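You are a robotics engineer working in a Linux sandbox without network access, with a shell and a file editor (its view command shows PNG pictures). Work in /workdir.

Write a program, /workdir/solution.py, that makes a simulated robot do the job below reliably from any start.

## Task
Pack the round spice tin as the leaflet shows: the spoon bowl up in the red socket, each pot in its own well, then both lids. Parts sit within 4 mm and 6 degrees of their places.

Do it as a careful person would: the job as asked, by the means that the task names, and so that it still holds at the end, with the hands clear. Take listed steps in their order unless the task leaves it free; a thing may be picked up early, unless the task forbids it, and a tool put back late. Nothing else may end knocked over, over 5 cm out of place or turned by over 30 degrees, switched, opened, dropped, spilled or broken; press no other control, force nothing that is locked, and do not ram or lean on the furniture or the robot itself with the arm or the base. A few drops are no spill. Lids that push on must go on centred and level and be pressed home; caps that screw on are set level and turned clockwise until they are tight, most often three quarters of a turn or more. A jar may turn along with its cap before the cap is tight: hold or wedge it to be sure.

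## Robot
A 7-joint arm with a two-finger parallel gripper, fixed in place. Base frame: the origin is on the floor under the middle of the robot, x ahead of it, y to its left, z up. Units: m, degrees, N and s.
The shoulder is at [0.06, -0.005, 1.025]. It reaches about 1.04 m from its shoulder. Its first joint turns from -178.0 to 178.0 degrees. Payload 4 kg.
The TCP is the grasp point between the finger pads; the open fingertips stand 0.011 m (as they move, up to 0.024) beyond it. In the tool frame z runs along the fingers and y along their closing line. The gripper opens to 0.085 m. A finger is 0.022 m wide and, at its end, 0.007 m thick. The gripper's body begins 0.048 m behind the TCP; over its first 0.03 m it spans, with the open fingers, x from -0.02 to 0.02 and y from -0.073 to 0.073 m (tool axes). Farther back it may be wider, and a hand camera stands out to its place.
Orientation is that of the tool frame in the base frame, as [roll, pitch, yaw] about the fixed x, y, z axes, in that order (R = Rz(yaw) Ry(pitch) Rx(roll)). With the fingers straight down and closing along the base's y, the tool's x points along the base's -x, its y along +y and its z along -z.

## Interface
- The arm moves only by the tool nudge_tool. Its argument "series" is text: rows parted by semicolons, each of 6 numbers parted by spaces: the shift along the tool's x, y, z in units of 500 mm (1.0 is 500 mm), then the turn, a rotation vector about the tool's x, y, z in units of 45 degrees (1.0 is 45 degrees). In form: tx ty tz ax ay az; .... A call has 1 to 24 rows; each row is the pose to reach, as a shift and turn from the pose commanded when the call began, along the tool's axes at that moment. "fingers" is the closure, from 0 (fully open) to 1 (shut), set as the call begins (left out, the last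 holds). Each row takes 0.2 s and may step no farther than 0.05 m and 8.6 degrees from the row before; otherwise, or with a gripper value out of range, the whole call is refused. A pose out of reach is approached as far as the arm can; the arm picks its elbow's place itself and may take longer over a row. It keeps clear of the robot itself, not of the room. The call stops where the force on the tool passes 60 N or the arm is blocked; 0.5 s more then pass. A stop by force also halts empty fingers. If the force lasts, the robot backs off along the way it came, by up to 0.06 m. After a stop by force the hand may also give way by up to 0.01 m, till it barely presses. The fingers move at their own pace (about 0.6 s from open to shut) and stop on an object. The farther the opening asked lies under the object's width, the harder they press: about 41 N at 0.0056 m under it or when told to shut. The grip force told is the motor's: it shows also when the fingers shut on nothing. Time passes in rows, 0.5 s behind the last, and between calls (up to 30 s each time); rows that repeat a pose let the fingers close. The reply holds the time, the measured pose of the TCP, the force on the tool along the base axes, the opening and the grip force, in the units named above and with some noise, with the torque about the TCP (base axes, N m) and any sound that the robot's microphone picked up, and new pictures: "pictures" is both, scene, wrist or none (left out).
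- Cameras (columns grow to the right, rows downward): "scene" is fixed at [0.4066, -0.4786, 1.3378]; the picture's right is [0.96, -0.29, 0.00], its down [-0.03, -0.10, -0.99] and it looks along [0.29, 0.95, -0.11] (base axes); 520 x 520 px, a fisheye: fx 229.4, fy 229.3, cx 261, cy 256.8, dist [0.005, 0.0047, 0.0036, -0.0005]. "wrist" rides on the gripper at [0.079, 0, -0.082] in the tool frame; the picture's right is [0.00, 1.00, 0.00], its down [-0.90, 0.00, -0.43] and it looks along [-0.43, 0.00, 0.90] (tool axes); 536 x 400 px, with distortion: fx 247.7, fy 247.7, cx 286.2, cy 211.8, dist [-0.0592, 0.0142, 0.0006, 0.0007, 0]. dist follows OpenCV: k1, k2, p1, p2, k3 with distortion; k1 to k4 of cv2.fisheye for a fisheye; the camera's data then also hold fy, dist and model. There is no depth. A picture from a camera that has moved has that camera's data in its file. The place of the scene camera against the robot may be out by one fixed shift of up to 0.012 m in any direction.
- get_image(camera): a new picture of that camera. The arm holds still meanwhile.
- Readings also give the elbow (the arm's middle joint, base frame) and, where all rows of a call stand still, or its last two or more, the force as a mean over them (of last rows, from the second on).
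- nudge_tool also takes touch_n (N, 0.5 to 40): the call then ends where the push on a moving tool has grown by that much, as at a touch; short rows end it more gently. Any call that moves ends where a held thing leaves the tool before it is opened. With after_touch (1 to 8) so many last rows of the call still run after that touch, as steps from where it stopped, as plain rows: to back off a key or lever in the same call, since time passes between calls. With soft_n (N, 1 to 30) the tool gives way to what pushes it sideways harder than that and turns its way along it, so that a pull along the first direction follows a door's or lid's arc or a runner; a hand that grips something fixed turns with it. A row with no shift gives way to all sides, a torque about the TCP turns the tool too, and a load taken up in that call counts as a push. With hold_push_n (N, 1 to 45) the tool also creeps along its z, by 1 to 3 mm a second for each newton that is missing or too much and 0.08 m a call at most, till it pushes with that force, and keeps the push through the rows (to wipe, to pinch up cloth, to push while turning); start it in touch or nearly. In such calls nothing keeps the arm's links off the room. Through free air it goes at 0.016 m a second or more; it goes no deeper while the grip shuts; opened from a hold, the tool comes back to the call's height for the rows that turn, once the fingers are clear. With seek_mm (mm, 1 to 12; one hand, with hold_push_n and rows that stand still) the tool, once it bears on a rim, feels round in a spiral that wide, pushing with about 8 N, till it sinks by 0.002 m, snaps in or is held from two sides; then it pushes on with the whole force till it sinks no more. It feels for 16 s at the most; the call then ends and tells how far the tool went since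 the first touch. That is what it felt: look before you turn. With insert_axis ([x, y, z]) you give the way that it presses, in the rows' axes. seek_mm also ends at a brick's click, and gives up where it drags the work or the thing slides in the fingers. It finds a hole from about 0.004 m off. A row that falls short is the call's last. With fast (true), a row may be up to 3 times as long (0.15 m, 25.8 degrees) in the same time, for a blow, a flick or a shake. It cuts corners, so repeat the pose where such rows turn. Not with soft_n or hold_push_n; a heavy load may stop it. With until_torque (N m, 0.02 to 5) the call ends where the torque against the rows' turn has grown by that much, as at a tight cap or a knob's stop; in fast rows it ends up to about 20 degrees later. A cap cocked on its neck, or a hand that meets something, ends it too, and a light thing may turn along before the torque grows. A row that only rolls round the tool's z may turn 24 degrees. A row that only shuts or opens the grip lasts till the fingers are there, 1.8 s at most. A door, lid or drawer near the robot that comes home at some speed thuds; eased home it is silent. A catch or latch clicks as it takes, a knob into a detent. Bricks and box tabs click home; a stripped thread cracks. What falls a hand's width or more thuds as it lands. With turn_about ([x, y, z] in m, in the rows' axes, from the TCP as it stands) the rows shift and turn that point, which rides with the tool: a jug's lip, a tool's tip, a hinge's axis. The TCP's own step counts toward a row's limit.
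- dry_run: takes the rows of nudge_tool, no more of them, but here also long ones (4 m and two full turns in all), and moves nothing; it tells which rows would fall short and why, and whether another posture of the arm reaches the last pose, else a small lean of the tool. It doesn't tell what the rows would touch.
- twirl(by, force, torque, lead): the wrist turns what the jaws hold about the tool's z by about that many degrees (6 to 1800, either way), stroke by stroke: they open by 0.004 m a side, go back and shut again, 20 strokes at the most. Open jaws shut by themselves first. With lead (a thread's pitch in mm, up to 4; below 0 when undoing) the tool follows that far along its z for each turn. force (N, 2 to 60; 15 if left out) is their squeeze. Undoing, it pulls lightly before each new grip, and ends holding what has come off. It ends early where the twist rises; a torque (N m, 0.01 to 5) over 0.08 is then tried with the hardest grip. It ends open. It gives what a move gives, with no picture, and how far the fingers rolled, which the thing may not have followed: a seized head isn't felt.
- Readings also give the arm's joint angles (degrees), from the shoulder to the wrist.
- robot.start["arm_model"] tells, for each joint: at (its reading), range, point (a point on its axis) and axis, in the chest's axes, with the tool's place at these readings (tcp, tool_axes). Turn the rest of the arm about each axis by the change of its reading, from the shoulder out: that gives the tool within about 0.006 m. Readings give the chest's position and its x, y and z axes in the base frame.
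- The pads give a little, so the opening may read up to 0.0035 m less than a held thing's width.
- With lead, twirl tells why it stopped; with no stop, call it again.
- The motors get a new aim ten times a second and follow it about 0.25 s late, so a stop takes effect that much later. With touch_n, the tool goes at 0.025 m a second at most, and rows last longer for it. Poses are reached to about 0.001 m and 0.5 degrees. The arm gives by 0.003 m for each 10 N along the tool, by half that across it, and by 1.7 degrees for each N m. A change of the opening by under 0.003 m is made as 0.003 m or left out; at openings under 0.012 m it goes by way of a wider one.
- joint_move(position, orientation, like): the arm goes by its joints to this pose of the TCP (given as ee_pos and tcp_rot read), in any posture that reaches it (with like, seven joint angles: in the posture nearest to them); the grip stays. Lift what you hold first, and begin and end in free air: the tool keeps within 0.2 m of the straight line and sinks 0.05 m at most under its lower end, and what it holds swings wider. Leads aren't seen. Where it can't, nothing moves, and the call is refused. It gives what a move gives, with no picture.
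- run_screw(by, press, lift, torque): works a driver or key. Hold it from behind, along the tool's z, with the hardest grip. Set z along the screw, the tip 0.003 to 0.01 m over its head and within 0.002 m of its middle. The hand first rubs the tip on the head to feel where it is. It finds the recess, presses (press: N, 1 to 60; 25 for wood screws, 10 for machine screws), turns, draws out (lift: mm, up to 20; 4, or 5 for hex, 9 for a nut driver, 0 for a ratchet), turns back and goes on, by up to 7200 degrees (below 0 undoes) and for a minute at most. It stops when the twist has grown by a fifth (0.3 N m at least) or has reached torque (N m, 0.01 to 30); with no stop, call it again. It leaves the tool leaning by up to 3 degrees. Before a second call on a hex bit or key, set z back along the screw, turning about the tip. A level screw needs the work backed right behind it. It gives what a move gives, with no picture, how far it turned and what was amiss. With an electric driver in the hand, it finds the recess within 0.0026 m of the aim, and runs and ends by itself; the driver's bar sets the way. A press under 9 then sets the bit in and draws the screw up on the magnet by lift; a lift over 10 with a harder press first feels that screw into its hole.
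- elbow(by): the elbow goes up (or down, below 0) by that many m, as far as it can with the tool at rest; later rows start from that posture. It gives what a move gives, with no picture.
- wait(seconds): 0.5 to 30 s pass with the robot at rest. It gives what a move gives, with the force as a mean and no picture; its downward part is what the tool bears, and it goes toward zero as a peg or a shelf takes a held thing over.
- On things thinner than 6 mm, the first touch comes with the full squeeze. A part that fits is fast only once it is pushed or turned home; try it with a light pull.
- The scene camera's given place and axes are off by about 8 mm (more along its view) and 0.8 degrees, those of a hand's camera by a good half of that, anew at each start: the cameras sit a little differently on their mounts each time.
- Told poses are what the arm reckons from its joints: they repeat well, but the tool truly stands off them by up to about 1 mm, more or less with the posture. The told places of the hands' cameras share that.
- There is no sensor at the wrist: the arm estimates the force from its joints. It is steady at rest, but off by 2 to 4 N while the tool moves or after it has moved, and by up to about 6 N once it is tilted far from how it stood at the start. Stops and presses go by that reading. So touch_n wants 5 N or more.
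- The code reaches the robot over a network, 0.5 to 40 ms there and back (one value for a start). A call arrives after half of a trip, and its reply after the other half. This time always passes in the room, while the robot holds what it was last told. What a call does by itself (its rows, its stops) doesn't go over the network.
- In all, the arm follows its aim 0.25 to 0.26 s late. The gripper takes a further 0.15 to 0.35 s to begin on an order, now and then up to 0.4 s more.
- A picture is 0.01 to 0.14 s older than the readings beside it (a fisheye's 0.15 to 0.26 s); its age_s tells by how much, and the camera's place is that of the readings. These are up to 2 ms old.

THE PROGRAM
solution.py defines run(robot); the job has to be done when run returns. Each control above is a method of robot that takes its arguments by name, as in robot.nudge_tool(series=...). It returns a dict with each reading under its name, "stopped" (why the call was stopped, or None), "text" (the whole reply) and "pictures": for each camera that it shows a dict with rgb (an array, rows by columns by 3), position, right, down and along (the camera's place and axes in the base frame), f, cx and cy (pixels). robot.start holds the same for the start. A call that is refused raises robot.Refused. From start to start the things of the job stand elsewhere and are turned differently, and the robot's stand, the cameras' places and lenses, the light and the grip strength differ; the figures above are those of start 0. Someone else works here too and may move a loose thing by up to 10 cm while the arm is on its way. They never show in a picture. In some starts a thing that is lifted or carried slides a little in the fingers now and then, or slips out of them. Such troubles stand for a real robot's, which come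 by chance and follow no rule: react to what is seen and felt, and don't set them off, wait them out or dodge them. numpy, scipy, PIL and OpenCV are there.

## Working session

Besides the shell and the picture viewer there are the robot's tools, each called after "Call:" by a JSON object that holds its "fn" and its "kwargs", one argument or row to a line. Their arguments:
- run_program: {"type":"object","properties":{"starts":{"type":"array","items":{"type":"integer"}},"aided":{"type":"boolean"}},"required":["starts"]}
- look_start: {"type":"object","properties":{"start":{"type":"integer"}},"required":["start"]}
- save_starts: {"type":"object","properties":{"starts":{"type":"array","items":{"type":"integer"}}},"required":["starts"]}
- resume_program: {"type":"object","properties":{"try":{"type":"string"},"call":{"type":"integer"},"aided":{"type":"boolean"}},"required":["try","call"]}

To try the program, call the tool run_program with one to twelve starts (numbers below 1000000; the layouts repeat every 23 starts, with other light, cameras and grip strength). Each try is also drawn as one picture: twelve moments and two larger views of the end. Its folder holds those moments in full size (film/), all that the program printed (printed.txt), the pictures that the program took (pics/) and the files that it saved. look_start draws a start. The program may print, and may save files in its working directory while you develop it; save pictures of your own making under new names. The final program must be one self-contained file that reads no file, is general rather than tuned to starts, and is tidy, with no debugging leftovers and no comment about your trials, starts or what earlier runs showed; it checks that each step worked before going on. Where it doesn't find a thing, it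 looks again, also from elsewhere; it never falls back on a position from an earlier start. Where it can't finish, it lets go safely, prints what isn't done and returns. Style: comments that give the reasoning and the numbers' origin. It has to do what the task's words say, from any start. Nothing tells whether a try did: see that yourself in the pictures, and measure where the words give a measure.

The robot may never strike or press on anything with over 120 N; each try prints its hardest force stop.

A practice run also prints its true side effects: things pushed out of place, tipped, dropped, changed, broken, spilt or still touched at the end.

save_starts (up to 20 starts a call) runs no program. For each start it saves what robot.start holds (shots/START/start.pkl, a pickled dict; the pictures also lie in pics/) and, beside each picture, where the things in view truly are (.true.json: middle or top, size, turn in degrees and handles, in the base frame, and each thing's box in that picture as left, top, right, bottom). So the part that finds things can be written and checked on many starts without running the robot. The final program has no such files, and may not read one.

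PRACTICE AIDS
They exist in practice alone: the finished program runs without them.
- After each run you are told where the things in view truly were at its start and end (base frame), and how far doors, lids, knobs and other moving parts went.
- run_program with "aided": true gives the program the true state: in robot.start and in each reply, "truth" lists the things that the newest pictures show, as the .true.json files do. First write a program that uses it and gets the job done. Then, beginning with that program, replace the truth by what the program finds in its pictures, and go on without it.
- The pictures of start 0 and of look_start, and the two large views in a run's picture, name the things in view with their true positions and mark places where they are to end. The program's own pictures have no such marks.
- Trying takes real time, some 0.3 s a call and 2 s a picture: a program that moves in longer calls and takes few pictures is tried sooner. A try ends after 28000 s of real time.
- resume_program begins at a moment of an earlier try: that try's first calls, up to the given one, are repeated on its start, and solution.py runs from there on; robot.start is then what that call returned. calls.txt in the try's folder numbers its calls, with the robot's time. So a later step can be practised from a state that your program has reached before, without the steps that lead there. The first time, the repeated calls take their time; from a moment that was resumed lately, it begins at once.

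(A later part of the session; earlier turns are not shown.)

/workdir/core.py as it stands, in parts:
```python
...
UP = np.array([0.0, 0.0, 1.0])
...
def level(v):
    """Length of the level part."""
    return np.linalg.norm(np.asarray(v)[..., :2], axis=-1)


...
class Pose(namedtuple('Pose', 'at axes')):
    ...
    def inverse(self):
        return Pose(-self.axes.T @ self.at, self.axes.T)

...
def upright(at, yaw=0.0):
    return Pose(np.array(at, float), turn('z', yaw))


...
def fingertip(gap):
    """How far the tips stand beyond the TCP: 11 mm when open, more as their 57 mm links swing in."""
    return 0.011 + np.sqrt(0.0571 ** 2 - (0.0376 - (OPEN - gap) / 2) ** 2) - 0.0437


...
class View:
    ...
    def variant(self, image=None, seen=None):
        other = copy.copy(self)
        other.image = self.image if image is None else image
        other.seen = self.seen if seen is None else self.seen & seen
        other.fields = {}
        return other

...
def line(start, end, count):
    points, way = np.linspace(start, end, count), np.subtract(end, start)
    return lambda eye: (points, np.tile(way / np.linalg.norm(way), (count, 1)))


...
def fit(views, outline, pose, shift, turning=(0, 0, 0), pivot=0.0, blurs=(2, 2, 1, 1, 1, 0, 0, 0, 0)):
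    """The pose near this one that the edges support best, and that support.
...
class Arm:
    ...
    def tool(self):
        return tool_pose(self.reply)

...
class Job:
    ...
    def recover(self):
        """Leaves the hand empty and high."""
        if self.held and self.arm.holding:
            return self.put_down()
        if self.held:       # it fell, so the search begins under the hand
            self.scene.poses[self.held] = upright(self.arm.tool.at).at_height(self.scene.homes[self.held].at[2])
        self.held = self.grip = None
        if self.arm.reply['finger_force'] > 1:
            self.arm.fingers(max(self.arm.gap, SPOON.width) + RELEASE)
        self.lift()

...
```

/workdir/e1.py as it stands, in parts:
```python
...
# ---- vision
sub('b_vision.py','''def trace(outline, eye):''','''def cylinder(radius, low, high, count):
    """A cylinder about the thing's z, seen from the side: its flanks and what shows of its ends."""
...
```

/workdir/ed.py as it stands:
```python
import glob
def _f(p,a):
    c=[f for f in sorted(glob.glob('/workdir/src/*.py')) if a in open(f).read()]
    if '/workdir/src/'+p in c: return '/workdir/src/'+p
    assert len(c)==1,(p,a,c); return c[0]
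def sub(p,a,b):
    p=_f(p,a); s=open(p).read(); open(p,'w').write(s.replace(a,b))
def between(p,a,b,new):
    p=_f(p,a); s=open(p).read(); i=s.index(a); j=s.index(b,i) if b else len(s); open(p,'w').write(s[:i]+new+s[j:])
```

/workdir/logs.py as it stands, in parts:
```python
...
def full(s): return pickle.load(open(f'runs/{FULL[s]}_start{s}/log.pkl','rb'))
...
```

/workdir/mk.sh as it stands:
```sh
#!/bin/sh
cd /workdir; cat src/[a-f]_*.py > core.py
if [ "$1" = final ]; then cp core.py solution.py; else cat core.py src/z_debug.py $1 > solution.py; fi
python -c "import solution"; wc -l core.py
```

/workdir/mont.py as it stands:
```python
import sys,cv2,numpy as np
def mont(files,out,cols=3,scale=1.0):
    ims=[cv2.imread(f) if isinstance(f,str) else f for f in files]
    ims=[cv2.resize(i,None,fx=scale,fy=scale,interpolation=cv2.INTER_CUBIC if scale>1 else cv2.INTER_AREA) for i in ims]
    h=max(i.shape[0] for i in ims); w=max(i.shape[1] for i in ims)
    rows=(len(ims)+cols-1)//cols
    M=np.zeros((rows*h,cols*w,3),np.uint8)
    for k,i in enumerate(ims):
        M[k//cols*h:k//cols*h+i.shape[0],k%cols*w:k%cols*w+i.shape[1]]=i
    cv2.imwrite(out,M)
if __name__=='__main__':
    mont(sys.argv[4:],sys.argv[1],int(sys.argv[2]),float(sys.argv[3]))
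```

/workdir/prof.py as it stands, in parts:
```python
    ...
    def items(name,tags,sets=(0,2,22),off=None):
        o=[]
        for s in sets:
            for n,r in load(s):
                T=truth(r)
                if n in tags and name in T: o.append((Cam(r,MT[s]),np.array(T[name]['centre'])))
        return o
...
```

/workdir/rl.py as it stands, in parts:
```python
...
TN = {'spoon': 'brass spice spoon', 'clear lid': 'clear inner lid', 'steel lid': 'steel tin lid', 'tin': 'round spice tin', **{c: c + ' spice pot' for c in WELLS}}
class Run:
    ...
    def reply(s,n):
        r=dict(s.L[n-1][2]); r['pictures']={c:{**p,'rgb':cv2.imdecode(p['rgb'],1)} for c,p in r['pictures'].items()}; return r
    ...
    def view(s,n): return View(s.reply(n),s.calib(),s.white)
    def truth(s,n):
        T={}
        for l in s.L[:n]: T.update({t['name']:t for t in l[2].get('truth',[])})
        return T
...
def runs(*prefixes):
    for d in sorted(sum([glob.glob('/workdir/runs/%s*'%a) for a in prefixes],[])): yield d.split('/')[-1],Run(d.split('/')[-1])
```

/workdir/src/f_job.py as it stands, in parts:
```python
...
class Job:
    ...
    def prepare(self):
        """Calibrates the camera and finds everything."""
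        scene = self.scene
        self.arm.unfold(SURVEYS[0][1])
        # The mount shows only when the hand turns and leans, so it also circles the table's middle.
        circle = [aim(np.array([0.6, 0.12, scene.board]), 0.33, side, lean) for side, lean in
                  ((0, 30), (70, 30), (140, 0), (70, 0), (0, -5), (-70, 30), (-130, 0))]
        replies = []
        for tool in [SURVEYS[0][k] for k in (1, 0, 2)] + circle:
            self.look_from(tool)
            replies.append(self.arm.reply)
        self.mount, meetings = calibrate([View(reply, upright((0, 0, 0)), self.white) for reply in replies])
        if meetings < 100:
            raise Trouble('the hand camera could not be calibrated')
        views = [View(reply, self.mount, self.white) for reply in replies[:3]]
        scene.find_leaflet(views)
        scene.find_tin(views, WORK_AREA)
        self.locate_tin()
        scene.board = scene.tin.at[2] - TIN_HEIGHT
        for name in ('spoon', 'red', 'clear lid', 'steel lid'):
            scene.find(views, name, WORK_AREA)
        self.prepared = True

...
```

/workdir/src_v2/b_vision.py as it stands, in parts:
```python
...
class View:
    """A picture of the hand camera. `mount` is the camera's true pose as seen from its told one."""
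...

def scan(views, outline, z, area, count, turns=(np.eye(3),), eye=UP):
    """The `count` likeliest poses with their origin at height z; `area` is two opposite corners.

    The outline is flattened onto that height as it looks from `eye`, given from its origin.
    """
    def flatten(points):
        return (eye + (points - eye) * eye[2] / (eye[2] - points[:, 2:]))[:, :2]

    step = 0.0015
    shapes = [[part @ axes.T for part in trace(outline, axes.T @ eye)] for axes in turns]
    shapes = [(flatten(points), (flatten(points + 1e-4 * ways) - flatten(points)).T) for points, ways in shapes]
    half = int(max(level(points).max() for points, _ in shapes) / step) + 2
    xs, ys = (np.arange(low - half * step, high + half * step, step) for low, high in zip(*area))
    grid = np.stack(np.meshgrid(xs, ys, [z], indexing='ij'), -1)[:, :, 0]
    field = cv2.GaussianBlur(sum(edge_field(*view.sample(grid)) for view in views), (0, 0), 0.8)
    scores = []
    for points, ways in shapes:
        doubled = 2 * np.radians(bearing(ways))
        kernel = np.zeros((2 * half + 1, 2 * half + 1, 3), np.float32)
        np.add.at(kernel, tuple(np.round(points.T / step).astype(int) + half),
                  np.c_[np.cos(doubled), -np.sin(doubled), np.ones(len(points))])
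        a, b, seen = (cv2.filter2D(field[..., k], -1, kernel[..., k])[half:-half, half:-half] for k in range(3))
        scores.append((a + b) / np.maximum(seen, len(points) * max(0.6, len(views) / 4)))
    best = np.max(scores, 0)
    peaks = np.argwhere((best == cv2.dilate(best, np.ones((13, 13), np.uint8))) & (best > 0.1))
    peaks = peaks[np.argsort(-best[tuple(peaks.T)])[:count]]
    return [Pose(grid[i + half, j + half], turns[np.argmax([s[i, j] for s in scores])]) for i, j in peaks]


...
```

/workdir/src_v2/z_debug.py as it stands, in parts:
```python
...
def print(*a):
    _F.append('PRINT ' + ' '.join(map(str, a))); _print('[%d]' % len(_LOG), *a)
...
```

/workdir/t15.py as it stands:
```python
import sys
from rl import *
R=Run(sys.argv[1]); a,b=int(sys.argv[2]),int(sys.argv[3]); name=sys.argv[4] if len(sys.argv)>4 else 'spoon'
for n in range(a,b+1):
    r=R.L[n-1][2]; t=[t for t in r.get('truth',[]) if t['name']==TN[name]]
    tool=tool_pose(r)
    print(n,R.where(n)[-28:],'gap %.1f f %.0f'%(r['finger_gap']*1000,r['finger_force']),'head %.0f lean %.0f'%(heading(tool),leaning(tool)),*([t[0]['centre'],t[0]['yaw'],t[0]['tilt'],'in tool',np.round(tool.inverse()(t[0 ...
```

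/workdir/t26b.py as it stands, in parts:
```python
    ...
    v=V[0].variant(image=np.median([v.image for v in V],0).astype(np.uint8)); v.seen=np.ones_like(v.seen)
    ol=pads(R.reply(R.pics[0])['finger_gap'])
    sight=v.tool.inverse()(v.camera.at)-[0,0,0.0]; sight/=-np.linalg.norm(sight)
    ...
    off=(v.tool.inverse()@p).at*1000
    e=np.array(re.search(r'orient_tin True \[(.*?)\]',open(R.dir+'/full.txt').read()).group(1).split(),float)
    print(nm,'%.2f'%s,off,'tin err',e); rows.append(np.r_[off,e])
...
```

View /workdir/v/a.png

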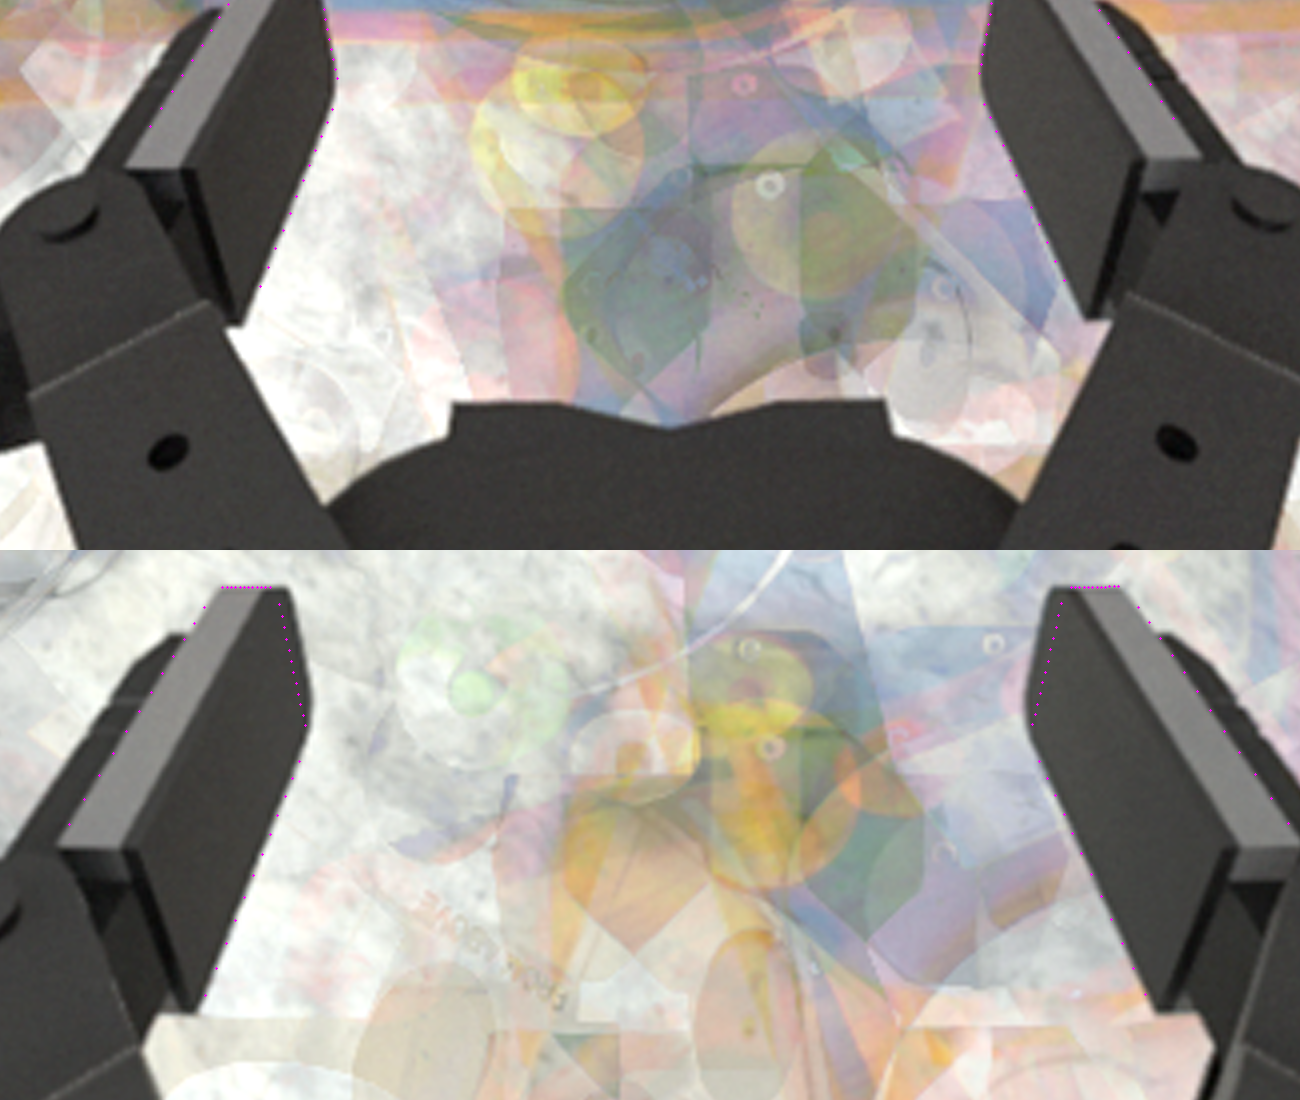

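```bash
cd /workdir && cat > t26c.py <<'E'
from rl import *
import re
def pads(gap,dy=0,th=0.0075,dz=0,hw=0.011):
    y,z=gap/2+dy,fingertip(gap)+dz
    out=[]
    for s in (1,-1):
        c=[(hw,s*(y+th),z-0.035),(hw,s*(y+th),z),(hw,s*y,z),(-hw,s*y,z),(-hw,s*y,z-0.035)]
        out+=[line(np.add(a,np.subtract(b,a)*0.1),np.add(b,np.subtract(a,b)*0.1),12) for a,b in zip(c,c[1:])]
    return out
D=[]
for nm,R in runs('013','014','015','020'):
    V=[R.view(n) for n in R.pics[:10]]
    v=V[0].variant(image=np.median([v.image for v in V],0).astype(np.uint8)); v.seen=np.ones_like(v.seen)
    e=np.array(re.search(r'orient_tin True \[(.*?)\]',open(R.dir+'/full.txt').read()).group(1).split(),float)
    D.append((nm,v,R.reply(R.pics[0])['finger_gap'],e))
def ev(par,sub=D,show=False):
    rows=[]
    for nm,v,g,e in sub:
        p,s=fit([v],pads(g,*par),v.tool,0.0015)
        rows.append(np.r_[s,(v.tool.inverse()@p).at*1000,e])
        if show: print(nm,rows[-1])
    return np.array(rows)
best=None
for dy in (-0.0006,-0.0003,0,0.0003):
  for th in (0.007,0.0075,0.008):
    for hw in (0.0105,0.011):
        r=ev((dy,th,0,hw),D[::4]); print(dy,th,hw,r.mean(0)[:4],(r[:,3]+r[:,6]).std().round(2))
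        if best is None or r[:,0].mean()>best[0]: best=r[:,0].mean(),(dy,th,0,hw)
r=ev(best[1],show=True); print(best,r.mean(0),r.std(0),(r[:,3]+r[:,6]).std())
E
python t26c.py
```

```text
-0.0006 0.007 0.0105 [ 0.66  0.58  0.18 -1.48] 0.71
-0.0006 0.007 0.011 [ 0.57  0.39  0.15 -1.19] 1.01
-0.0006 0.0075 0.0105 [ 0.68  0.13  0.19 -1.22] 0.57
-0.0006 0.0075 0.011 [ 0.56 -0.41  0.17 -1.18] 0.57
-0.0006 0.008 0.0105 [ 0.65 -0.33  0.16 -0.85] 0.52
-0.0006 0.008 0.011 [ 0.56 -1.02  0.16 -0.69] 0.47
-0.0003 0.007 0.0105 [ 0.66  0.12  0.19 -0.92] 0.66
-0.0003 0.007 0.011 [ 0.59 -0.06  0.16 -0.64] 0.95
-0.0003 0.0075 0.0105 [ 0.7  -0.33  0.19 -0.61] 0.54
-0.0003 0.0075 0.011 [ 0.57 -0.77  0.19 -0.62] 0.57
-0.0003 0.008 0.0105 [ 0.68 -0.75  0.16 -0.22] 0.48
-0.0003 0.008 0.011 [ 0.57 -1.4   0.18 -0.11] 0.52
0 0.007 0.0105 [ 0.66 -0.37  0.2  -0.28] 0.59
0 0.007 0.011 [ 0.61 -0.46  0.17  0.06] 1.02
0 0.0075 0.0105 [ 0.71 -0.79  0.17  0.03] 0.55
0 0.0075 0.011 [ 0.59 -1.14  0.17 -0.01] 0.6
0 0.008 0.0105 [ 0.7  -1.19  0.17  0.39] 0.49
0 0.008 0.011 [ 0.58 -1.76  0.17  0.44] 0.49
0.0003 0.007 0.0105 [ 0.65 -0.87  0.18  0.36] 0.56
0.0003 0.007 0.011 [ 0.62 -0.97  0.17  0.47] 0.93
0.0003 0.0075 0.0105 [ 0.72 -1.25  0.17  0.68] 0.52
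0.0003 0.0075 0.011 [ 0.62 -1.55  0.17  0.55] 0.58
0.0003 0.008 0.0105 [ 0.72 -1.66  0.17  1.05] 0.48
0.0003 0.008 0.011 [ 0.6  -2.14  0.16  1.02] 0.48
013_start0 [ 0.69 -1.54 -0.2   1.29 -0.9   0.2  -0.5 ]
013_start2 [ 0.67 -1.61  0.31  0.93  0.4   0.3   0.9 ]
013_start7 [ 0.77 -1.94  0.2   0.6  -0.1   0.2   0.3 ]
014_start1 [ 0.79 -1.68  0.06 -0.14  0.    0.1   1.3 ]
014_start10 [ 0.7  -1.72  0.52  1.4   0.6  -0.3  -0.1 ]
014_start11 [ 0.75 -2.71 -0.09  3.1  -1.4  -0.2  -3.2 ]
014_start12 [ 0.78 -1.48  0.39  1.8   0.4   0.5  -0.7 ]
014_start13 [ 0.77 -2.07  0.34  2.08 -0.2  -1.2  -0.9 ]
014_start14 [ 0.85 -1.95  0.55  2.26  0.5  -0.9  -1.2 ]
014_start15 [ 0.79 -2.05  0.22  1.67 -0.1   0.3  -0.5 ]
014_start16 [ 0.74 -0.61  0.23 -1.06  0.3   0.7   1.4 ]
014_start3 [ 0.77 -1.16 -0.06  0.58  0.8   0.3   0.6 ]
014_start4 [ 0.7  -1.75 -0.19  0.1  -0.4   0.    0.2 ]
014_start6 [ 0.79 -1.88  0.49  0.78 -0.1  -0.6   0.2 ]
014_start8 [ 0.8  -1.87  0.46  1.24 -0.5   0.2  -0.3 ]
015_start1 [ 0.79 -1.75 -0.32  1.04 -0.1   0.4   0.1 ]
015_start10 [ 0.7  -1.74  0.42  1.41  0.2   0.   -0.1 ]
015_start13 [ 0.76 -1.73  0.12  0.78 -0.4  -0.7   0.1 ]
015_start17 [ 0.73 -1.7   0.13  0.56 -0.1  -0.6   0.1 ]
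015_start2 [ 0.67 -1.89  0.24  1.46  0.1   0.3   0.4 ]
015_start9 [ 0.74 -1.75 -0.04  1.34  0.1   0.9   0.  ]
020_start13 [ 0.77 -1.91  0.32  1.3  -0.2  -1.1  -0.3 ]
020_start18 [ 0.78 -1.76  0.37  1.65 -0.3  -0.2  -0.7 ]
020_start19 [ 0.77 -2.68  0.14  2.73 -1.7  -0.5  -3.  ]
020_start2 [ 0.68 -1.18  0.1  -0.43  0.4   0.4   2.4 ]
020_start20 [ 0.73 -2.44  0.01  1.87 -0.4  -0.4  -1.6 ]
020_start21 [ 0.77 -1.49  0.67 -0.08  0.3  -0.1   1.2 ]
(np.float64(0.7224815408150187), (0.0003, 0.008, 0, 0.0105)) [ 0.75 -1.78  0.2   1.12 -0.1  -0.07 -0.14] [0.04 0.42 0.25 0.93 0.55 0.53 1.18] 0.5202139604708557
```

```bash
cd /workdir && cat > t26d.py <<'E'
src=open('t26c.py').read().split('best=None')[0]; exec(src)
for par in [(0,0.0075,0,0.0105),(0,0.0075,0,0.010),(0,0.0075,-0.0005,0.0105),(0,0.0075,-0.001,0.0105),(0,0.0075,-0.001,0.010),(0,0.007,-0.001,0.0105),(0,0.007,-0.0005,0.010)]:
    r=ev(par); ax=np.array([-0.43,0,0.9]); d=r[:,1:4]@ax
    k=np.polyfit(d,r[:,6],1)
    print(par,r.mean(0)[:4],'min score %.2f'%r[:,0].min(),'d %.2f %.2f'%(d.mean(),d.std()),k,'res z',(r[:,6]+0.9*d).mean().round(2),(r[:,6]+0.9*d).std().round(2),np.abs(r[:,6]+0.9*d).max().round(2))
E
python t26d.py
```

```text
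(0, 0.0075, 0, 0.0105) [ 0.73 -0.93  0.17  0.22] min score 0.66 d 0.60 0.91 [-1.18  0.56] res z 0.39 0.55 1.65
(0, 0.0075, 0, 0.01) [ 0.76 -0.71  0.17  0.41] min score 0.67 d 0.67 0.95 [-1.13  0.62] res z 0.46 0.54 1.57
(0, 0.0075, -0.0005, 0.0105) [ 0.73 -0.93  0.18  0.7 ] min score 0.66 d 1.02 0.94 [-1.13  1.02] res z 0.78 0.56 2.06
(0, 0.0075, -0.001, 0.0105) [ 0.73 -0.92  0.18  1.19] min score 0.66 d 1.46 0.94 [-1.13  1.51] res z 1.17 0.56 2.45
(0, 0.0075, -0.001, 0.01) [ 0.76 -0.71  0.17  1.39] min score 0.67 d 1.56 0.95 [-1.13  1.61] res z 1.26 0.54 2.37
(0, 0.007, -0.001, 0.0105) [ 0.68 -0.5   0.18  0.8 ] min score 0.62 d 0.93 0.86 [-1.23  1.  ] res z 0.7 0.6 1.98
(0, 0.007, -0.0005, 0.01) [ 0.67 -0.65  0.13  0.81] min score 0.58 d 1.01 0.93 [-1.13  1.  ] res z 0.77 0.57 1.73
```

```bash
cd /workdir && cp -r src src_v3 && cat > /tmp/e.py <<'E'
from ed import *
sub('b_vision.py','''def scan(views, outline, z''','''def camera_advance(views, gap):
    """How much farther forward the camera sits than these views have it.

    The arm's own errors leave up to 3 mm of that to `calibrate`. The open pads, which look the same
    in all views, tell it to 0.5 mm by their apparent size.
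    """
    y, z = gap / 2, fingertip(gap) + 0.0007
    corners = np.array([(0.01, y + 0.0075, z - 0.035), (0.01, y + 0.0075, z), (0.01, y, z), (-0.01, y, z),
                        (-0.01, y, z - 0.035)])
    pads = [line(0.9 * a + 0.1 * b, 0.1 * a + 0.9 * b, 12)
            for pad in (corners, corners * (1, -1, 1)) for a, b in zip(pad, pad[1:])]
    still = views[0].variant(image=np.median([view.image for view in views], 0))
    still.seen = np.ones_like(still.seen)
    pose, score = fit([still], pads, still.tool, 0.0015)
    return (still.tool.at - pose.at) @ still.camera.axes[:, 2] if score > 0.5 else 0.0


def scan(views, outline, z''')
sub('f_job.py','''        views = [View(reply, self.mount, self.white) for reply in replies[:3]]
''','''        advance = camera_advance([View(reply, self.mount, self.white) for reply in replies], self.arm.gap)
        self.mount = self.mount @ upright(advance * UP)
        views = [View(reply, self.mount, self.white) for reply in replies[:3]]
''')
E
PYTHONPATH=. python /tmp/e.py && ./mk.sh && cat > t27.py <<'E'
from rl import *
import re
for nm,R in runs('014_start1','020'):
    V=[R.view(n) for n in R.pics[:10]]
    e=np.array(re.search(r'orient_tin True \[(.*?)\]',open(R.dir+'/full.txt').read()).group(1).split(),float)
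    a=1000*camera_advance(V,R.reply(R.pics[0])['finger_gap']); print(nm,round(a,2),e[2],round(e[2]-0.95*a,2))
E
python t27.py
```

```text
1332 core.py
014_start1 0.95 1.3 0.4
014_start10 -0.09 -0.1 -0.01
014_start11 -2.28 -3.2 -1.04
014_start12 -0.57 -0.7 -0.16
014_start13 -1.07 -0.9 0.12
014_start14 -0.93 -1.2 -0.31
014_start15 -0.71 -0.5 0.17
014_start16 2.29 1.4 -0.78
020_start13 -0.3 -0.3 -0.01
020_start18 -0.52 -0.7 -0.2
020_start19 -1.76 -3.0 -1.33
020_start2 1.55 2.4 0.93
020_start20 -0.99 -1.6 -0.66
020_start21 1.21 1.2 0.05
```

```bash
cd /workdir && ./mk.sh x_spoon.py
```

```text
1332 core.py
```

Call:
{"fn": "run_program", "kwargs": {
  "starts": [9,13,17,4],
  "aided": true
}}

```text
start 9: the program ran to its end; ended at 236 s after 73 calls; force stops 0; side effects: none; picture: runs/021_start9/film.png
truly, at the start (base frame, m): round spice tin middle [0.568, 0.174, 0.832], turned -90.0 degrees; white spice pot middle [0.642, 0.329, 0.816], turned -90.0 degrees; yellow spice pot middle [0.518, 0.022, 0.816], turned -90.0 degrees; red spice pot middle [0.474, 0.432, 0.816], turned -170.0 degrees; green spice pot middle [0.471, 0.324, 0.816], turned -81.0 degrees; brown spice pot middle [0.638, 0.406, 0.816], turned -90.0 degrees; black spice pot middle [0.724, 0.069, 0.807], turned -159.0 degrees; orange spice pot middle [0.568, 0.401, 0.816], turned -90.0 degrees; clear inner lid middle [0.568, 0.554, 0.798], turned -90.0 degrees; steel tin lid middle [0.552, -0.219, 0.807], turned -92.0 degrees; long blue board middle [0.568, 0.194, 0.784], turned -90.0 degrees; spoon rest middle [0.618, 0.022, 0.8], turned -90.0 degrees
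truly, at the end (base frame, m): round spice tin middle [0.568, 0.174, 0.832], turned -90.0 degrees; yellow spice pot middle [0.518, 0.022, 0.816], turned -90.0 degrees; red spice pot middle [0.474, 0.432, 0.816], turned -170.0 degrees; green spice pot middle [0.471, 0.324, 0.816], turned -81.0 degrees; brown spice pot middle [0.638, 0.406, 0.816], turned -90.0 degrees; black spice pot middle [0.724, 0.069, 0.807], turned -159.0 degrees; orange spice pot middle [0.568, 0.401, 0.816], turned -90.0 degrees; brass spice spoon middle [0.622, -0.015, 0.791], turned 96.0 degrees; clear inner lid middle [0.568, 0.554, 0.798], turned -90.0 degrees; steel tin lid middle [0.552, -0.219, 0.807], turned -92.0 degrees; spoon rest middle [0.618, 0.022, 0.8], turned -90.0 degrees; long blue board middle [0.568, 0.194, 0.784], turned -90.0 degrees; teaspoon middle [0.795, -0.01, 0.787], turned -8.0 degrees; foil sachet middle [0.809, 0.11, 0.784], turned -99.0 degrees; sponge middle [0.78, -0.16, 0.796]; tear strip middle [0.849, 0.103, 0.784], turned -99.0 degrees
[29] RES 0  attempts 1 x 0.6 y 1.4 tilt 0 yaw 0 tin [0.568, 0.174]
[39] fell [0.622, -0.015, 0.791] 88
[53] spoon the fingers met something on the way down
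[61] spoon there is no room or reach for the hand
[67] spoon there is no room or reach for the hand
[73] spoon there is no room or reach for the hand
[73] RES 1  attempts 0 x -131.9 y 190.1 tilt 88 yaw -174 tin [0.568, 0.174]

start 13: the program ran to its end; ended at 318 s after 103 calls; force stops 0; side effects: none; picture: runs/021_start13/film.png
truly, at the start (base frame, m): round spice tin middle [0.568, 0.224, 0.832], turned -90.0 degrees; white spice pot middle [0.642, 0.379, 0.816], turned -90.0 degrees; yellow spice pot middle [0.673, 0.087, 0.816], turned 7.0 degrees; red spice pot middle [0.471, 0.454, 0.816], turned 60.0 degrees; green spice pot middle [0.47, 0.365, 0.816], turned -176.0 degrees; brown spice pot middle [0.638, 0.456, 0.816], turned -90.0 degrees; black spice pot middle [0.568, 0.374, 0.816], turned -90.0 degrees; orange spice pot middle [0.568, 0.451, 0.816], turned -90.0 degrees; brass spice spoon middle [0.618, 0.071, 0.822], turned -90.0 degrees; clear inner lid middle [0.568, 0.604, 0.798], turned -90.0 degrees; steel tin lid middle [0.529, -0.095, 0.807], turned 129.0 degrees
truly, at the end (base frame, m): round spice tin middle [0.568, 0.224, 0.832], turned -90.0 degrees; white spice pot middle [0.642, 0.379, 0.816], turned -90.0 degrees; yellow spice pot middle [0.673, 0.087, 0.816], turned 7.0 degrees; red spice pot middle [0.471, 0.454, 0.816], turned 60.0 degrees; green spice pot middle [0.47, 0.365, 0.816], turned -176.0 degrees; brown spice pot middle [0.638, 0.456, 0.816], turned -90.0 degrees; black spice pot middle [0.568, 0.374, 0.816], turned -90.0 degrees; orange spice pot middle [0.568, 0.451, 0.816], turned -90.0 degrees; brass spice spoon middle [0.553, 0.284, 0.802], turned -125.0 degrees; clear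 inner lid middle [0.568, 0.604, 0.798], turned -90.0 degrees; steel tin lid middle [0.529, -0.095, 0.807], turned 129.0 degrees; long blue board middle [0.568, 0.244, 0.784], turned -90.0 degrees; spoon rest middle [0.618, 0.073, 0.8], turned -90.0 degrees; spice leaflet middle [0.78, 0.44, 0.913], turned -90.0 degrees; foil sachet middle [0.809, 0.16, 0.784], turned -99.0 degrees; tear strip middle [0.849, 0.153, 0.784], turned -99.0 degrees
[39] RES 0  attempts 1 x 1.1 y -0.8 tilt 0 yaw -1 tin [0.568, 0.224]
[49] fell [0.618, 0.034, 0.791] 88
[63] spoon the fingers met something on the way down
[74] spoon the fingers met something on the way down
[83] spoon it was not where it had been seen
[102] spoon it slipped out of the fingers
[103] RES 1  attempts 0 x -62.6 y -61.2 tilt 106 yaw -35 tin [0.568, 0.224]

start 17: the program ran to its end; ended at 240 s after 77 calls; force stops 0; side effects: none; picture: runs/021_start17/film.png
truly, at the start (base frame, m): round spice tin middle [0.618, 0.024, 0.832], turned -90.0 degrees; white spice pot middle [0.692, 0.179, 0.816], turned -90.0 degrees; yellow spice pot middle [0.521, -0.133, 0.816], turned 140.0 degrees; red spice pot middle [0.548, 0.256, 0.816], turned -90.0 degrees; green spice pot middle [0.544, 0.179, 0.816], turned -90.0 degrees; brown spice pot middle [0.688, 0.256, 0.816], turned -90.0 degrees; black spice pot middle [0.618, 0.174, 0.816], turned -90.0 degrees; orange spice pot middle [0.618, 0.251, 0.816], turned -90.0 degrees; brass spice spoon middle [0.668, -0.129, 0.822], turned -90.0 degrees; clear inner lid middle [0.606, 0.432, 0.798], turned -177.0 degrees; steel tin lid middle [0.591, -0.299, 0.807], turned 178.0 degrees; long blue board middle [0.618, 0.044, 0.784], turned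 -90.0 degrees; spoon rest middle [0.668, -0.128, 0.8], turned -90.0 degrees
truly, at the end (base frame, m): round spice tin middle [0.618, 0.024, 0.832], turned -90.0 degrees; white spice pot middle [0.692, 0.179, 0.816], turned -90.0 degrees; yellow spice pot middle [0.521, -0.133, 0.816], turned 140.0 degrees; red spice pot middle [0.548, 0.256, 0.816], turned -90.0 degrees; green spice pot middle [0.544, 0.179, 0.816], turned -90.0 degrees; brown spice pot middle [0.688, 0.256, 0.816], turned -90.0 degrees; black spice pot middle [0.618, 0.174, 0.816], turned -90.0 degrees; orange spice pot middle [0.618, 0.251, 0.816], turned -90.0 degrees; clear inner lid middle [0.606, 0.432, 0.798], turned -177.0 degrees; steel tin lid middle [0.591, -0.299, 0.807], turned 178.0 degrees; spoon rest middle [0.666, -0.129, 0.8], turned -93.0 degrees; long blue board middle [0.618, 0.044, 0.784], turned -90.0 degrees; foil sachet middle [0.859, -0.04, 0.784], turned -99.0 degrees; teaspoon middle [0.845, -0.16, 0.787], turned -8.0 degrees; tear strip middle [0.899, -0.047, 0.784], turned -99.0 degrees; sponge middle [0.83, -0.31, 0.796]
truly, parts that move: kettle switch turns from 0 (shut) to 14 (open) degrees: -0 at the start, -0 to -0 on the way, -0 at the end; dial turns from 0 (shut) to 355 (open) degrees: 0 at the start, 0 to 0 on the way, 0 at the end
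[29] RES 0  attempts 1 x 0.8 y -0.1 tilt 0 yaw -0 tin [0.618, 0.024]
[39] fell [0.647, -0.086, 0.791] 88
[53] spoon the fingers met something on the way down
[64] spoon the fingers met something on the way down
[71] spoon there is no room or reach for the hand
[77] spoon there is no room or reach for the hand
[77] RES 1  attempts 0 x -107.4 y 109.8 tilt 88 yaw -131 tin [0.618, 0.024]

start 4: the program ran to its end; ended at 357 s after 142 calls; force stops 0; side effects: none; picture: runs/021_start4/film.png
truly, at the start (base frame, m): round spice tin middle [0.668, 0.024, 0.832], turned -90.0 degrees; white spice pot middle [0.742, 0.179, 0.816], turned -90.0 degrees; yellow spice pot middle [0.568, -0.119, 0.816], turned 16.0 degrees; red spice pot middle [0.598, 0.256, 0.816], turned -90.0 degrees; green spice pot middle [0.594, 0.179, 0.816], turned -90.0 degrees; brown spice pot middle [0.738, 0.256, 0.816], turned -90.0 degrees; black spice pot middle [0.668, 0.174, 0.816], turned -90.0 degrees; orange spice pot middle [0.668, 0.251, 0.816], turned -90.0 degrees; brass spice spoon middle [0.718, -0.129, 0.822], turned -90.0 degrees; clear inner lid middle [0.668, 0.404, 0.798], turned -90.0 degrees; steel tin lid middle [0.644, -0.339, 0.807], turned -71.0 degrees; spoon rest middle [0.718, -0.128, 0.8], turned -90.0 degrees; long blue board middle [0.668, 0.044, 0.784], turned -90.0 degrees
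truly, at the end (base frame, m): round spice tin middle [0.661, 0.02, 0.832], turned -90.0 degrees; yellow spice pot middle [0.568, -0.119, 0.816], turned 16.0 degrees; red spice pot middle [0.598, 0.256, 0.816], turned -90.0 degrees; green spice pot middle [0.594, 0.179, 0.816], turned -90.0 degrees; brown spice pot middle [0.738, 0.256, 0.816], turned -90.0 degrees; black spice pot middle [0.668, 0.174, 0.816], turned -90.0 degrees; orange spice pot middle [0.668, 0.251, 0.816], turned -90.0 degrees; brass spice spoon middle [0.585, 0.017, 0.822], turned -141.0 degrees; clear inner lid middle [0.668, 0.404, 0.798], turned -90.0 degrees; steel tin lid middle [0.644, -0.339, 0.807], turned -71.0 degrees; long blue board middle [0.668, 0.044, 0.784], turned -90.0 degrees; spoon rest middle [0.72, -0.128, 0.8], turned -89.0 degrees; foil sachet middle [0.909, -0.041, 0.784], turned -99.0 degrees; spice leaflet middle [0.88, 0.24, 0.913], turned -90.0 degrees; teaspoon middle [0.895, -0.16, 0.787], turned -8.0 degrees
truly, parts that move: dial turns from 0 (shut) to 355 (open) degrees: 0 at the start, 0 to 0 on the way, 0 at the end
[29] RES 0  attempts 1 x -0.7 y 1.0 tilt 5 yaw 0 tin [0.668, 0.024]
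[39] fell [0.685, -0.135, 0.806] 120
[68] spoon it did not swing round in the fingers
[105] RES 1  attempts 2 x -0.3 y 0.3 tilt 0 yaw -20 tin [0.661, 0.02]
[115] fell [0.72, -0.124, 0.822] 16
[138] RES 2  attempts 1 x 0.6 y 0.1 tilt 0 yaw -1 tin [0.661, 0.02]
[142] Traceback (most recent call last):
  File "solution.py", line 1390, in run
    try: _run(_Rob(robot))
         ~~~~^^^^^^^^^^^^^
  File "solution.py", line 1425, in _run
    job.travel(t); job.arm.move(t, allowed=reachable); job.arm.fingers(0.03); job.arm.fingers(0); job.recover()
    ~~~~~~~~~~^^^
  File "solution.py", line 981, in travel
    self.lift()
    ~~~~~~~~~^^
  File "solution.py", line 977, in lift
    self.arm.move(high, step=0.02, allowed=reachable)
    ~~~~~~~~~~~~~^^^^^^^^^^^^^^^^^^^^^^^^^^^^^^^^^^^^
  File "solution.py", line 910, in move
    raise Trouble('the arm was stopped: %s' % self.reply['stopped'])
<run_path>.Trouble: the arm was stopped: stopped in row 4: the held thing left the tool; the commanded pose is now the measured one
```

```bash
cd /workdir && awk '/^PRINT fell/{p=1} p' runs/021_start9/full.txt | cut -c1-200 | head -48; python t15.py 021_start9 50 55
```

```text
PRINT fell [0.622, -0.015, 0.791] 88
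40 _until>settle_spoon>locate_tin>look_down>move t100.6 [0.514, 0.1567, 0.9475] gap85.3 F[-1.0, -0.2, 1.5]   PIC
      fit orient_tin 0.49 [-0.  -0.2  0.1] [0.  0.  0.2]
   orient_tin True [-0.4  0.9  0.2] tilt 0/0 yaw -90.0/-90.0
41 _until>settle_spoon>move t102.4 [0.4984, 0.1751, 0.9231] gap85.3 F[-0.2, -0.1, 0.9]   PIC
      fit follow_tin 0.81 [-0.1 -0.   0.1] [0. 0. 0.]
   follow_tin True [-0.3  1.   0.2] tilt 0/0
   settle_spoon False x -132.3 y 189.9 tilt 88 yaw -173
42 _until>pick>locate>look_down>move t104.5 [0.5707, 0.017, 0.9825] gap85.3 F[-1.3, 0.3, -0.9]   PIC
43 _until>pick>locate>move t109.1 [0.6061, -0.0018, 0.9459] gap85.3 F[-1.4, 1.1, -1.0]   PIC
44 _until>pick>locate>move t114.0 [0.6051, 0.0263, 0.9454] gap85.3 F[0.7, 0.0, 0.8]   
45 _until>pick>locate>move t117.3 [0.6043, 0.0416, 0.9468] gap85.3 F[-1.1, -0.4, 2.3]   PIC
   find_fallen spoon [0.3 1.2 1.6] tilt 87/88
   find spoon True [0.3 1.2 1.6] tilt 87/88
46 _until>pick>locate>look_down>move t128.2 [0.5494, -0.0153, 0.936] gap85.3 F[0.3, 0.8, 1.0]   PIC
47 _until>pick>locate>move t132.8 [0.5819, -0.0375, 0.9235] gap85.3 F[-0.9, 0.1, -0.1]   PIC
48 _until>pick>locate>move t137.7 [0.5831, -0.0089, 0.9226] gap85.3 F[0.5, -0.9, 0.0]   
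49 _until>pick>locate>move t141.1 [0.5829, 0.0055, 0.9242] gap85.3 F[-0.6, -0.1, 0.6]   PIC
   find_fallen spoon [-0.1  1.1  2.5] tilt 86/88
   find spoon True [-0.1  1.1  2.5] tilt 86/88
   plan_grasp spoon lean -76 twist 8 gap 0.023
50 _until>pick>move t152.8 [0.6079, -0.0258, 0.9623] gap22.9 F[-0.6, 0.2, -1.6]   
51 _until>pick>move t154.7 [0.6086, -0.025, 0.8574] gap22.9 F[-0.6, 1.0, 1.0]   PIC
      fit confirm 0.61 [-0.2 -0.1 -0.3] [-0.3  0.2 -0. ]
   confirm spoon True [0.2 1.  2.2] tilt 86/88
52 _until>pick>move t155.7 [0.6082, -0.0253, 0.8498] gap22.9 F[0.1, 0.6, 0.6]   
53 _until>pick>feel t158.8 [0.6092, -0.029, 0.8172] gap23.2 F[-2.1, -5.2, 8.0]   
PRINT spoon the fingers met something on the way down
54 _until>recover>lift>move t160.8 [0.6087, -0.0254, 0.9224] gap22.9 F[1.0, -0.1, 0.8]   
55 _until>recover>lift>move t161.7 [0.6098, -0.0288, 0.9281] gap22.9 F[0.4, 0.3, 1.1]   
56 _until>settle_spoon>locate_tin>look_down>move t163.8 [0.5151, 0.1555, 0.9485] gap85.3 F[0.0, 0.5, 1.2]   PIC
      fit orient_tin 0.49 [-0.1 -0.2  0.1] [0.  0.  0.1]
   orient_tin True [-0.2  1.1  0.2] tilt 0/0 yaw -89.9/-90.0
57 _until>settle_spoon>move t165.7 [0.4976, 0.1754, 0.9218] gap85.3 F[-0.9, 0.4, -0.5]   PIC
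      fit follow_tin 0.81 [-0. -0.  0.] [0. 0. 0.]
   follow_tin True [-0.2  1.1  0.2] tilt 0/0
   settle_spoon False x -131.9 y 190.2 tilt 88 yaw -174
58 _until>pick>locate>look_down>move t167.7 [0.5477, -0.0158, 0.9367] gap85.3 F[-1.1, -1.4, 1.2]   PIC
59 _until>pick>locate>move t172.3 [0.5821, -0.037, 0.9238] gap85.3 F[-1.2, -0.7, 1.9]   PIC
60 _until>pick>locate>move t177.2 [0.5829, -0.0093, 0.9232] gap85.3 F[0.3, -0.2, 0.5]   
61 _until>pick>locate>move t180.6 [0.5831, 0.0064, 0.9236] gap85.3 F[1.1, -0.2, 1.2]   PIC
   find_fallen spoon [0.1 1.6 2.1] tilt 86/88
   find spoon True [0.1 1.6 2.1] tilt 86/88
PRINT spoon there is no room or reach for the hand
62 _until>settle_spoon>locate_tin>look_down>move t191.2 [0.5157, 0.1559, 0.9474] gap85.3 F[-0.4, 0.3, -0.7]   PIC
      fit orient_tin 0.50 [-0.1 -0.3 -0. ] [ 0.  0. -0.]
   orient_tin True [-0.1  1.1  0.4] tilt 0/0 yaw -89.9/-90.0
63 _until>settle_spoon>move t193.1 [0.4974, 0.1754, 0.9229] gap85.3 F[0.3, 0.9, -0.1]   PIC
50 _until>pick>move gap 22.9 f 0 head 5 lean 9 [0.622, -0.015, 0.791] 97.0 88 in tool [-10.6  71.2 156.5]
51 _until>pick>move gap 22.9 f 0 head 6 lean 10 [0.622, -0.015, 0.791] 97.0 88 in tool [ 3.4 23.2 64.3]
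52 _until>pick>move gap 22.9 f 0 head 5 lean 9 [0.622, -0.015, 0.791] 97.0 88 in tool [ 5.4 19.5 57.8]
53 _until>pick>feel gap 23.2 f 0 head 5 lean 9 [0.622, -0.015, 0.791] 97.0 88 in tool [ 9.   0.6 31.1]
54 _until>recover>lift>move gap 22.9 f 0 head 5 lean 9 [0.622, -0.015, 0.791] 96.0 88 in tool [ -5.3  52.9 121.4]
55 _until>recover>lift>move gap 22.9 f 0 head 5 lean 9 [0.622, -0.015, 0.791] 96.0 88 in tool [ -7.6  51.3 128.2]
```

```bash
cd /workdir && cat > t28.py <<'E'
import sys
from rl import *
for nm,R in runs('01[0-9]','02'):
    L=R.L
    for n in range(2,len(L)):
        k,kw,r,w=L[n]; p=L[n-1][2]
        if 'finger_gap' not in r or 'finger_gap' not in p: continue
        if p['finger_force']>10 and p['finger_gap']>0.002 and 'fingers' not in kw and (r['finger_gap']<0.002 or 'left the' in (r['stopped'] or '')):
            T0={t['name']:t for t in p.get('truth',[])}; T1=R.truth(n+3)
            c=[(np.linalg.norm(np.array(t['centre'])-p['ee_pos']),k) for k,t in T0.items() if k in TN.values() and 'spice tin' not in k]
            if not c: continue
            name=min(c)[1]
            print(nm,n+1,w[-30:],name[:12],'dz %.0f dxy %.0f'%(1000*(r['ee_pos'][2]-p['ee_pos'][2]),1000*level(np.subtract(r['ee_pos'],p['ee_pos']))),(r['stopped'] or '')[:30],'| moved %.0f tilt %s'%(1000*level(np.subtract(T1[name]['centre'],T0[name]['centre'])),T1[name]['tilt']), r.get('sound',''))
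E
python t28.py 2>&1 | tail -40
```

```text
Traceback (most recent call last):
  File "/workdir/t28.py", line 3, in <module>
    for nm,R in runs('01[0-9]','02'):
                ~~~~^^^^^^^^^^^^^^^^
  File "/workdir/rl.py", line 42, in runs
    for d in sorted(sum([glob.glob('/workdir/runs/%s*'%a) for a in prefixes],[])): yield d.split('/')[-1],Run(d.split('/')[-1])
                                                                                                          ~~~^^^^^^^^^^^^^^^^^^
  File "/workdir/rl.py", line 9, in __init__
    s.dir=sorted(glob.glob('/workdir/runs/%s'%name) or glob.glob('/workdir/runs/%s*'%name))[0]; s.start,s.L=pickle.load(open(s.dir+'/log.pkl','rb')); s.pics=[i+1 for i,l in enumerate(s.L) if l[2].get('pictures')]; s._m=None
                                                                                                                        ~~~~^^^^^^^^^^^^^^^^^^^^^^^
FileNotFoundError: [Errno 2] No such file or directory: '/workdir/runs/010_start0/log.pkl'
```

```bash
cd /workdir && sed -i "s/runs('01\[0-9\]','02')/runs('01[3-9]','02')/" t28.py && python t28.py 2>&1 | tail -40
```

```text
014_start4 51 pick>lift>move yellow spice dz 68 dxy 1 stopped in row 4: the held thi | moved 3 tilt 0 
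014_start6 155 pick>lift>move steel tin li dz 66 dxy 0 stopped in row 4: the held thi | moved 0 tilt 0 
015_start13 50 pick>lift>move brass spice  dz 105 dxy 0 stopped in row 7: the held thi | moved 26 tilt 108 
017_start17 19 _until>pick>lift>move brass spice  dz 74 dxy 1 stopped in row 5: the held thi | moved 1 tilt 3 
017_start2 33 lift>move brass spice  dz 70 dxy 1 stopped in row 5: the held thi | moved 0 tilt 2 
018_start2 35 move brass spice  dz 1 dxy 73 stopped in row 11: the held th | moved 45 tilt 90 
020_start13 126 pick>lift>move black spice  dz 100 dxy 0 stopped in row 6: the held thi | moved 3 tilt 0 
020_start19 132 pick>lift>move black spice  dz 102 dxy 1 stopped in row 6: the held thi | moved 0 tilt 0 
020_start2 71 pick>lift>move white spice  dz 99 dxy 0 stopped in row 6: the held thi | moved 3 tilt 0 
020_start2 127 pick>lift>move orange spice dz 108 dxy 1 stopped in row 7: the held thi | moved 1 tilt 0 
020_start21 37 pick>lift>move red spice po dz 106 dxy 1 stopped in row 6: the held thi | moved 4 tilt 0 
021_start13 102 _until>swing_spoon>move brass spice  dz -28 dxy 96 stopped in row 10: the held th | moved 121 tilt 106 
021_start4 142 lift>move brass spice  dz 64 dxy 0 stopped in row 4: the held thi | moved 4 tilt 8 
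```

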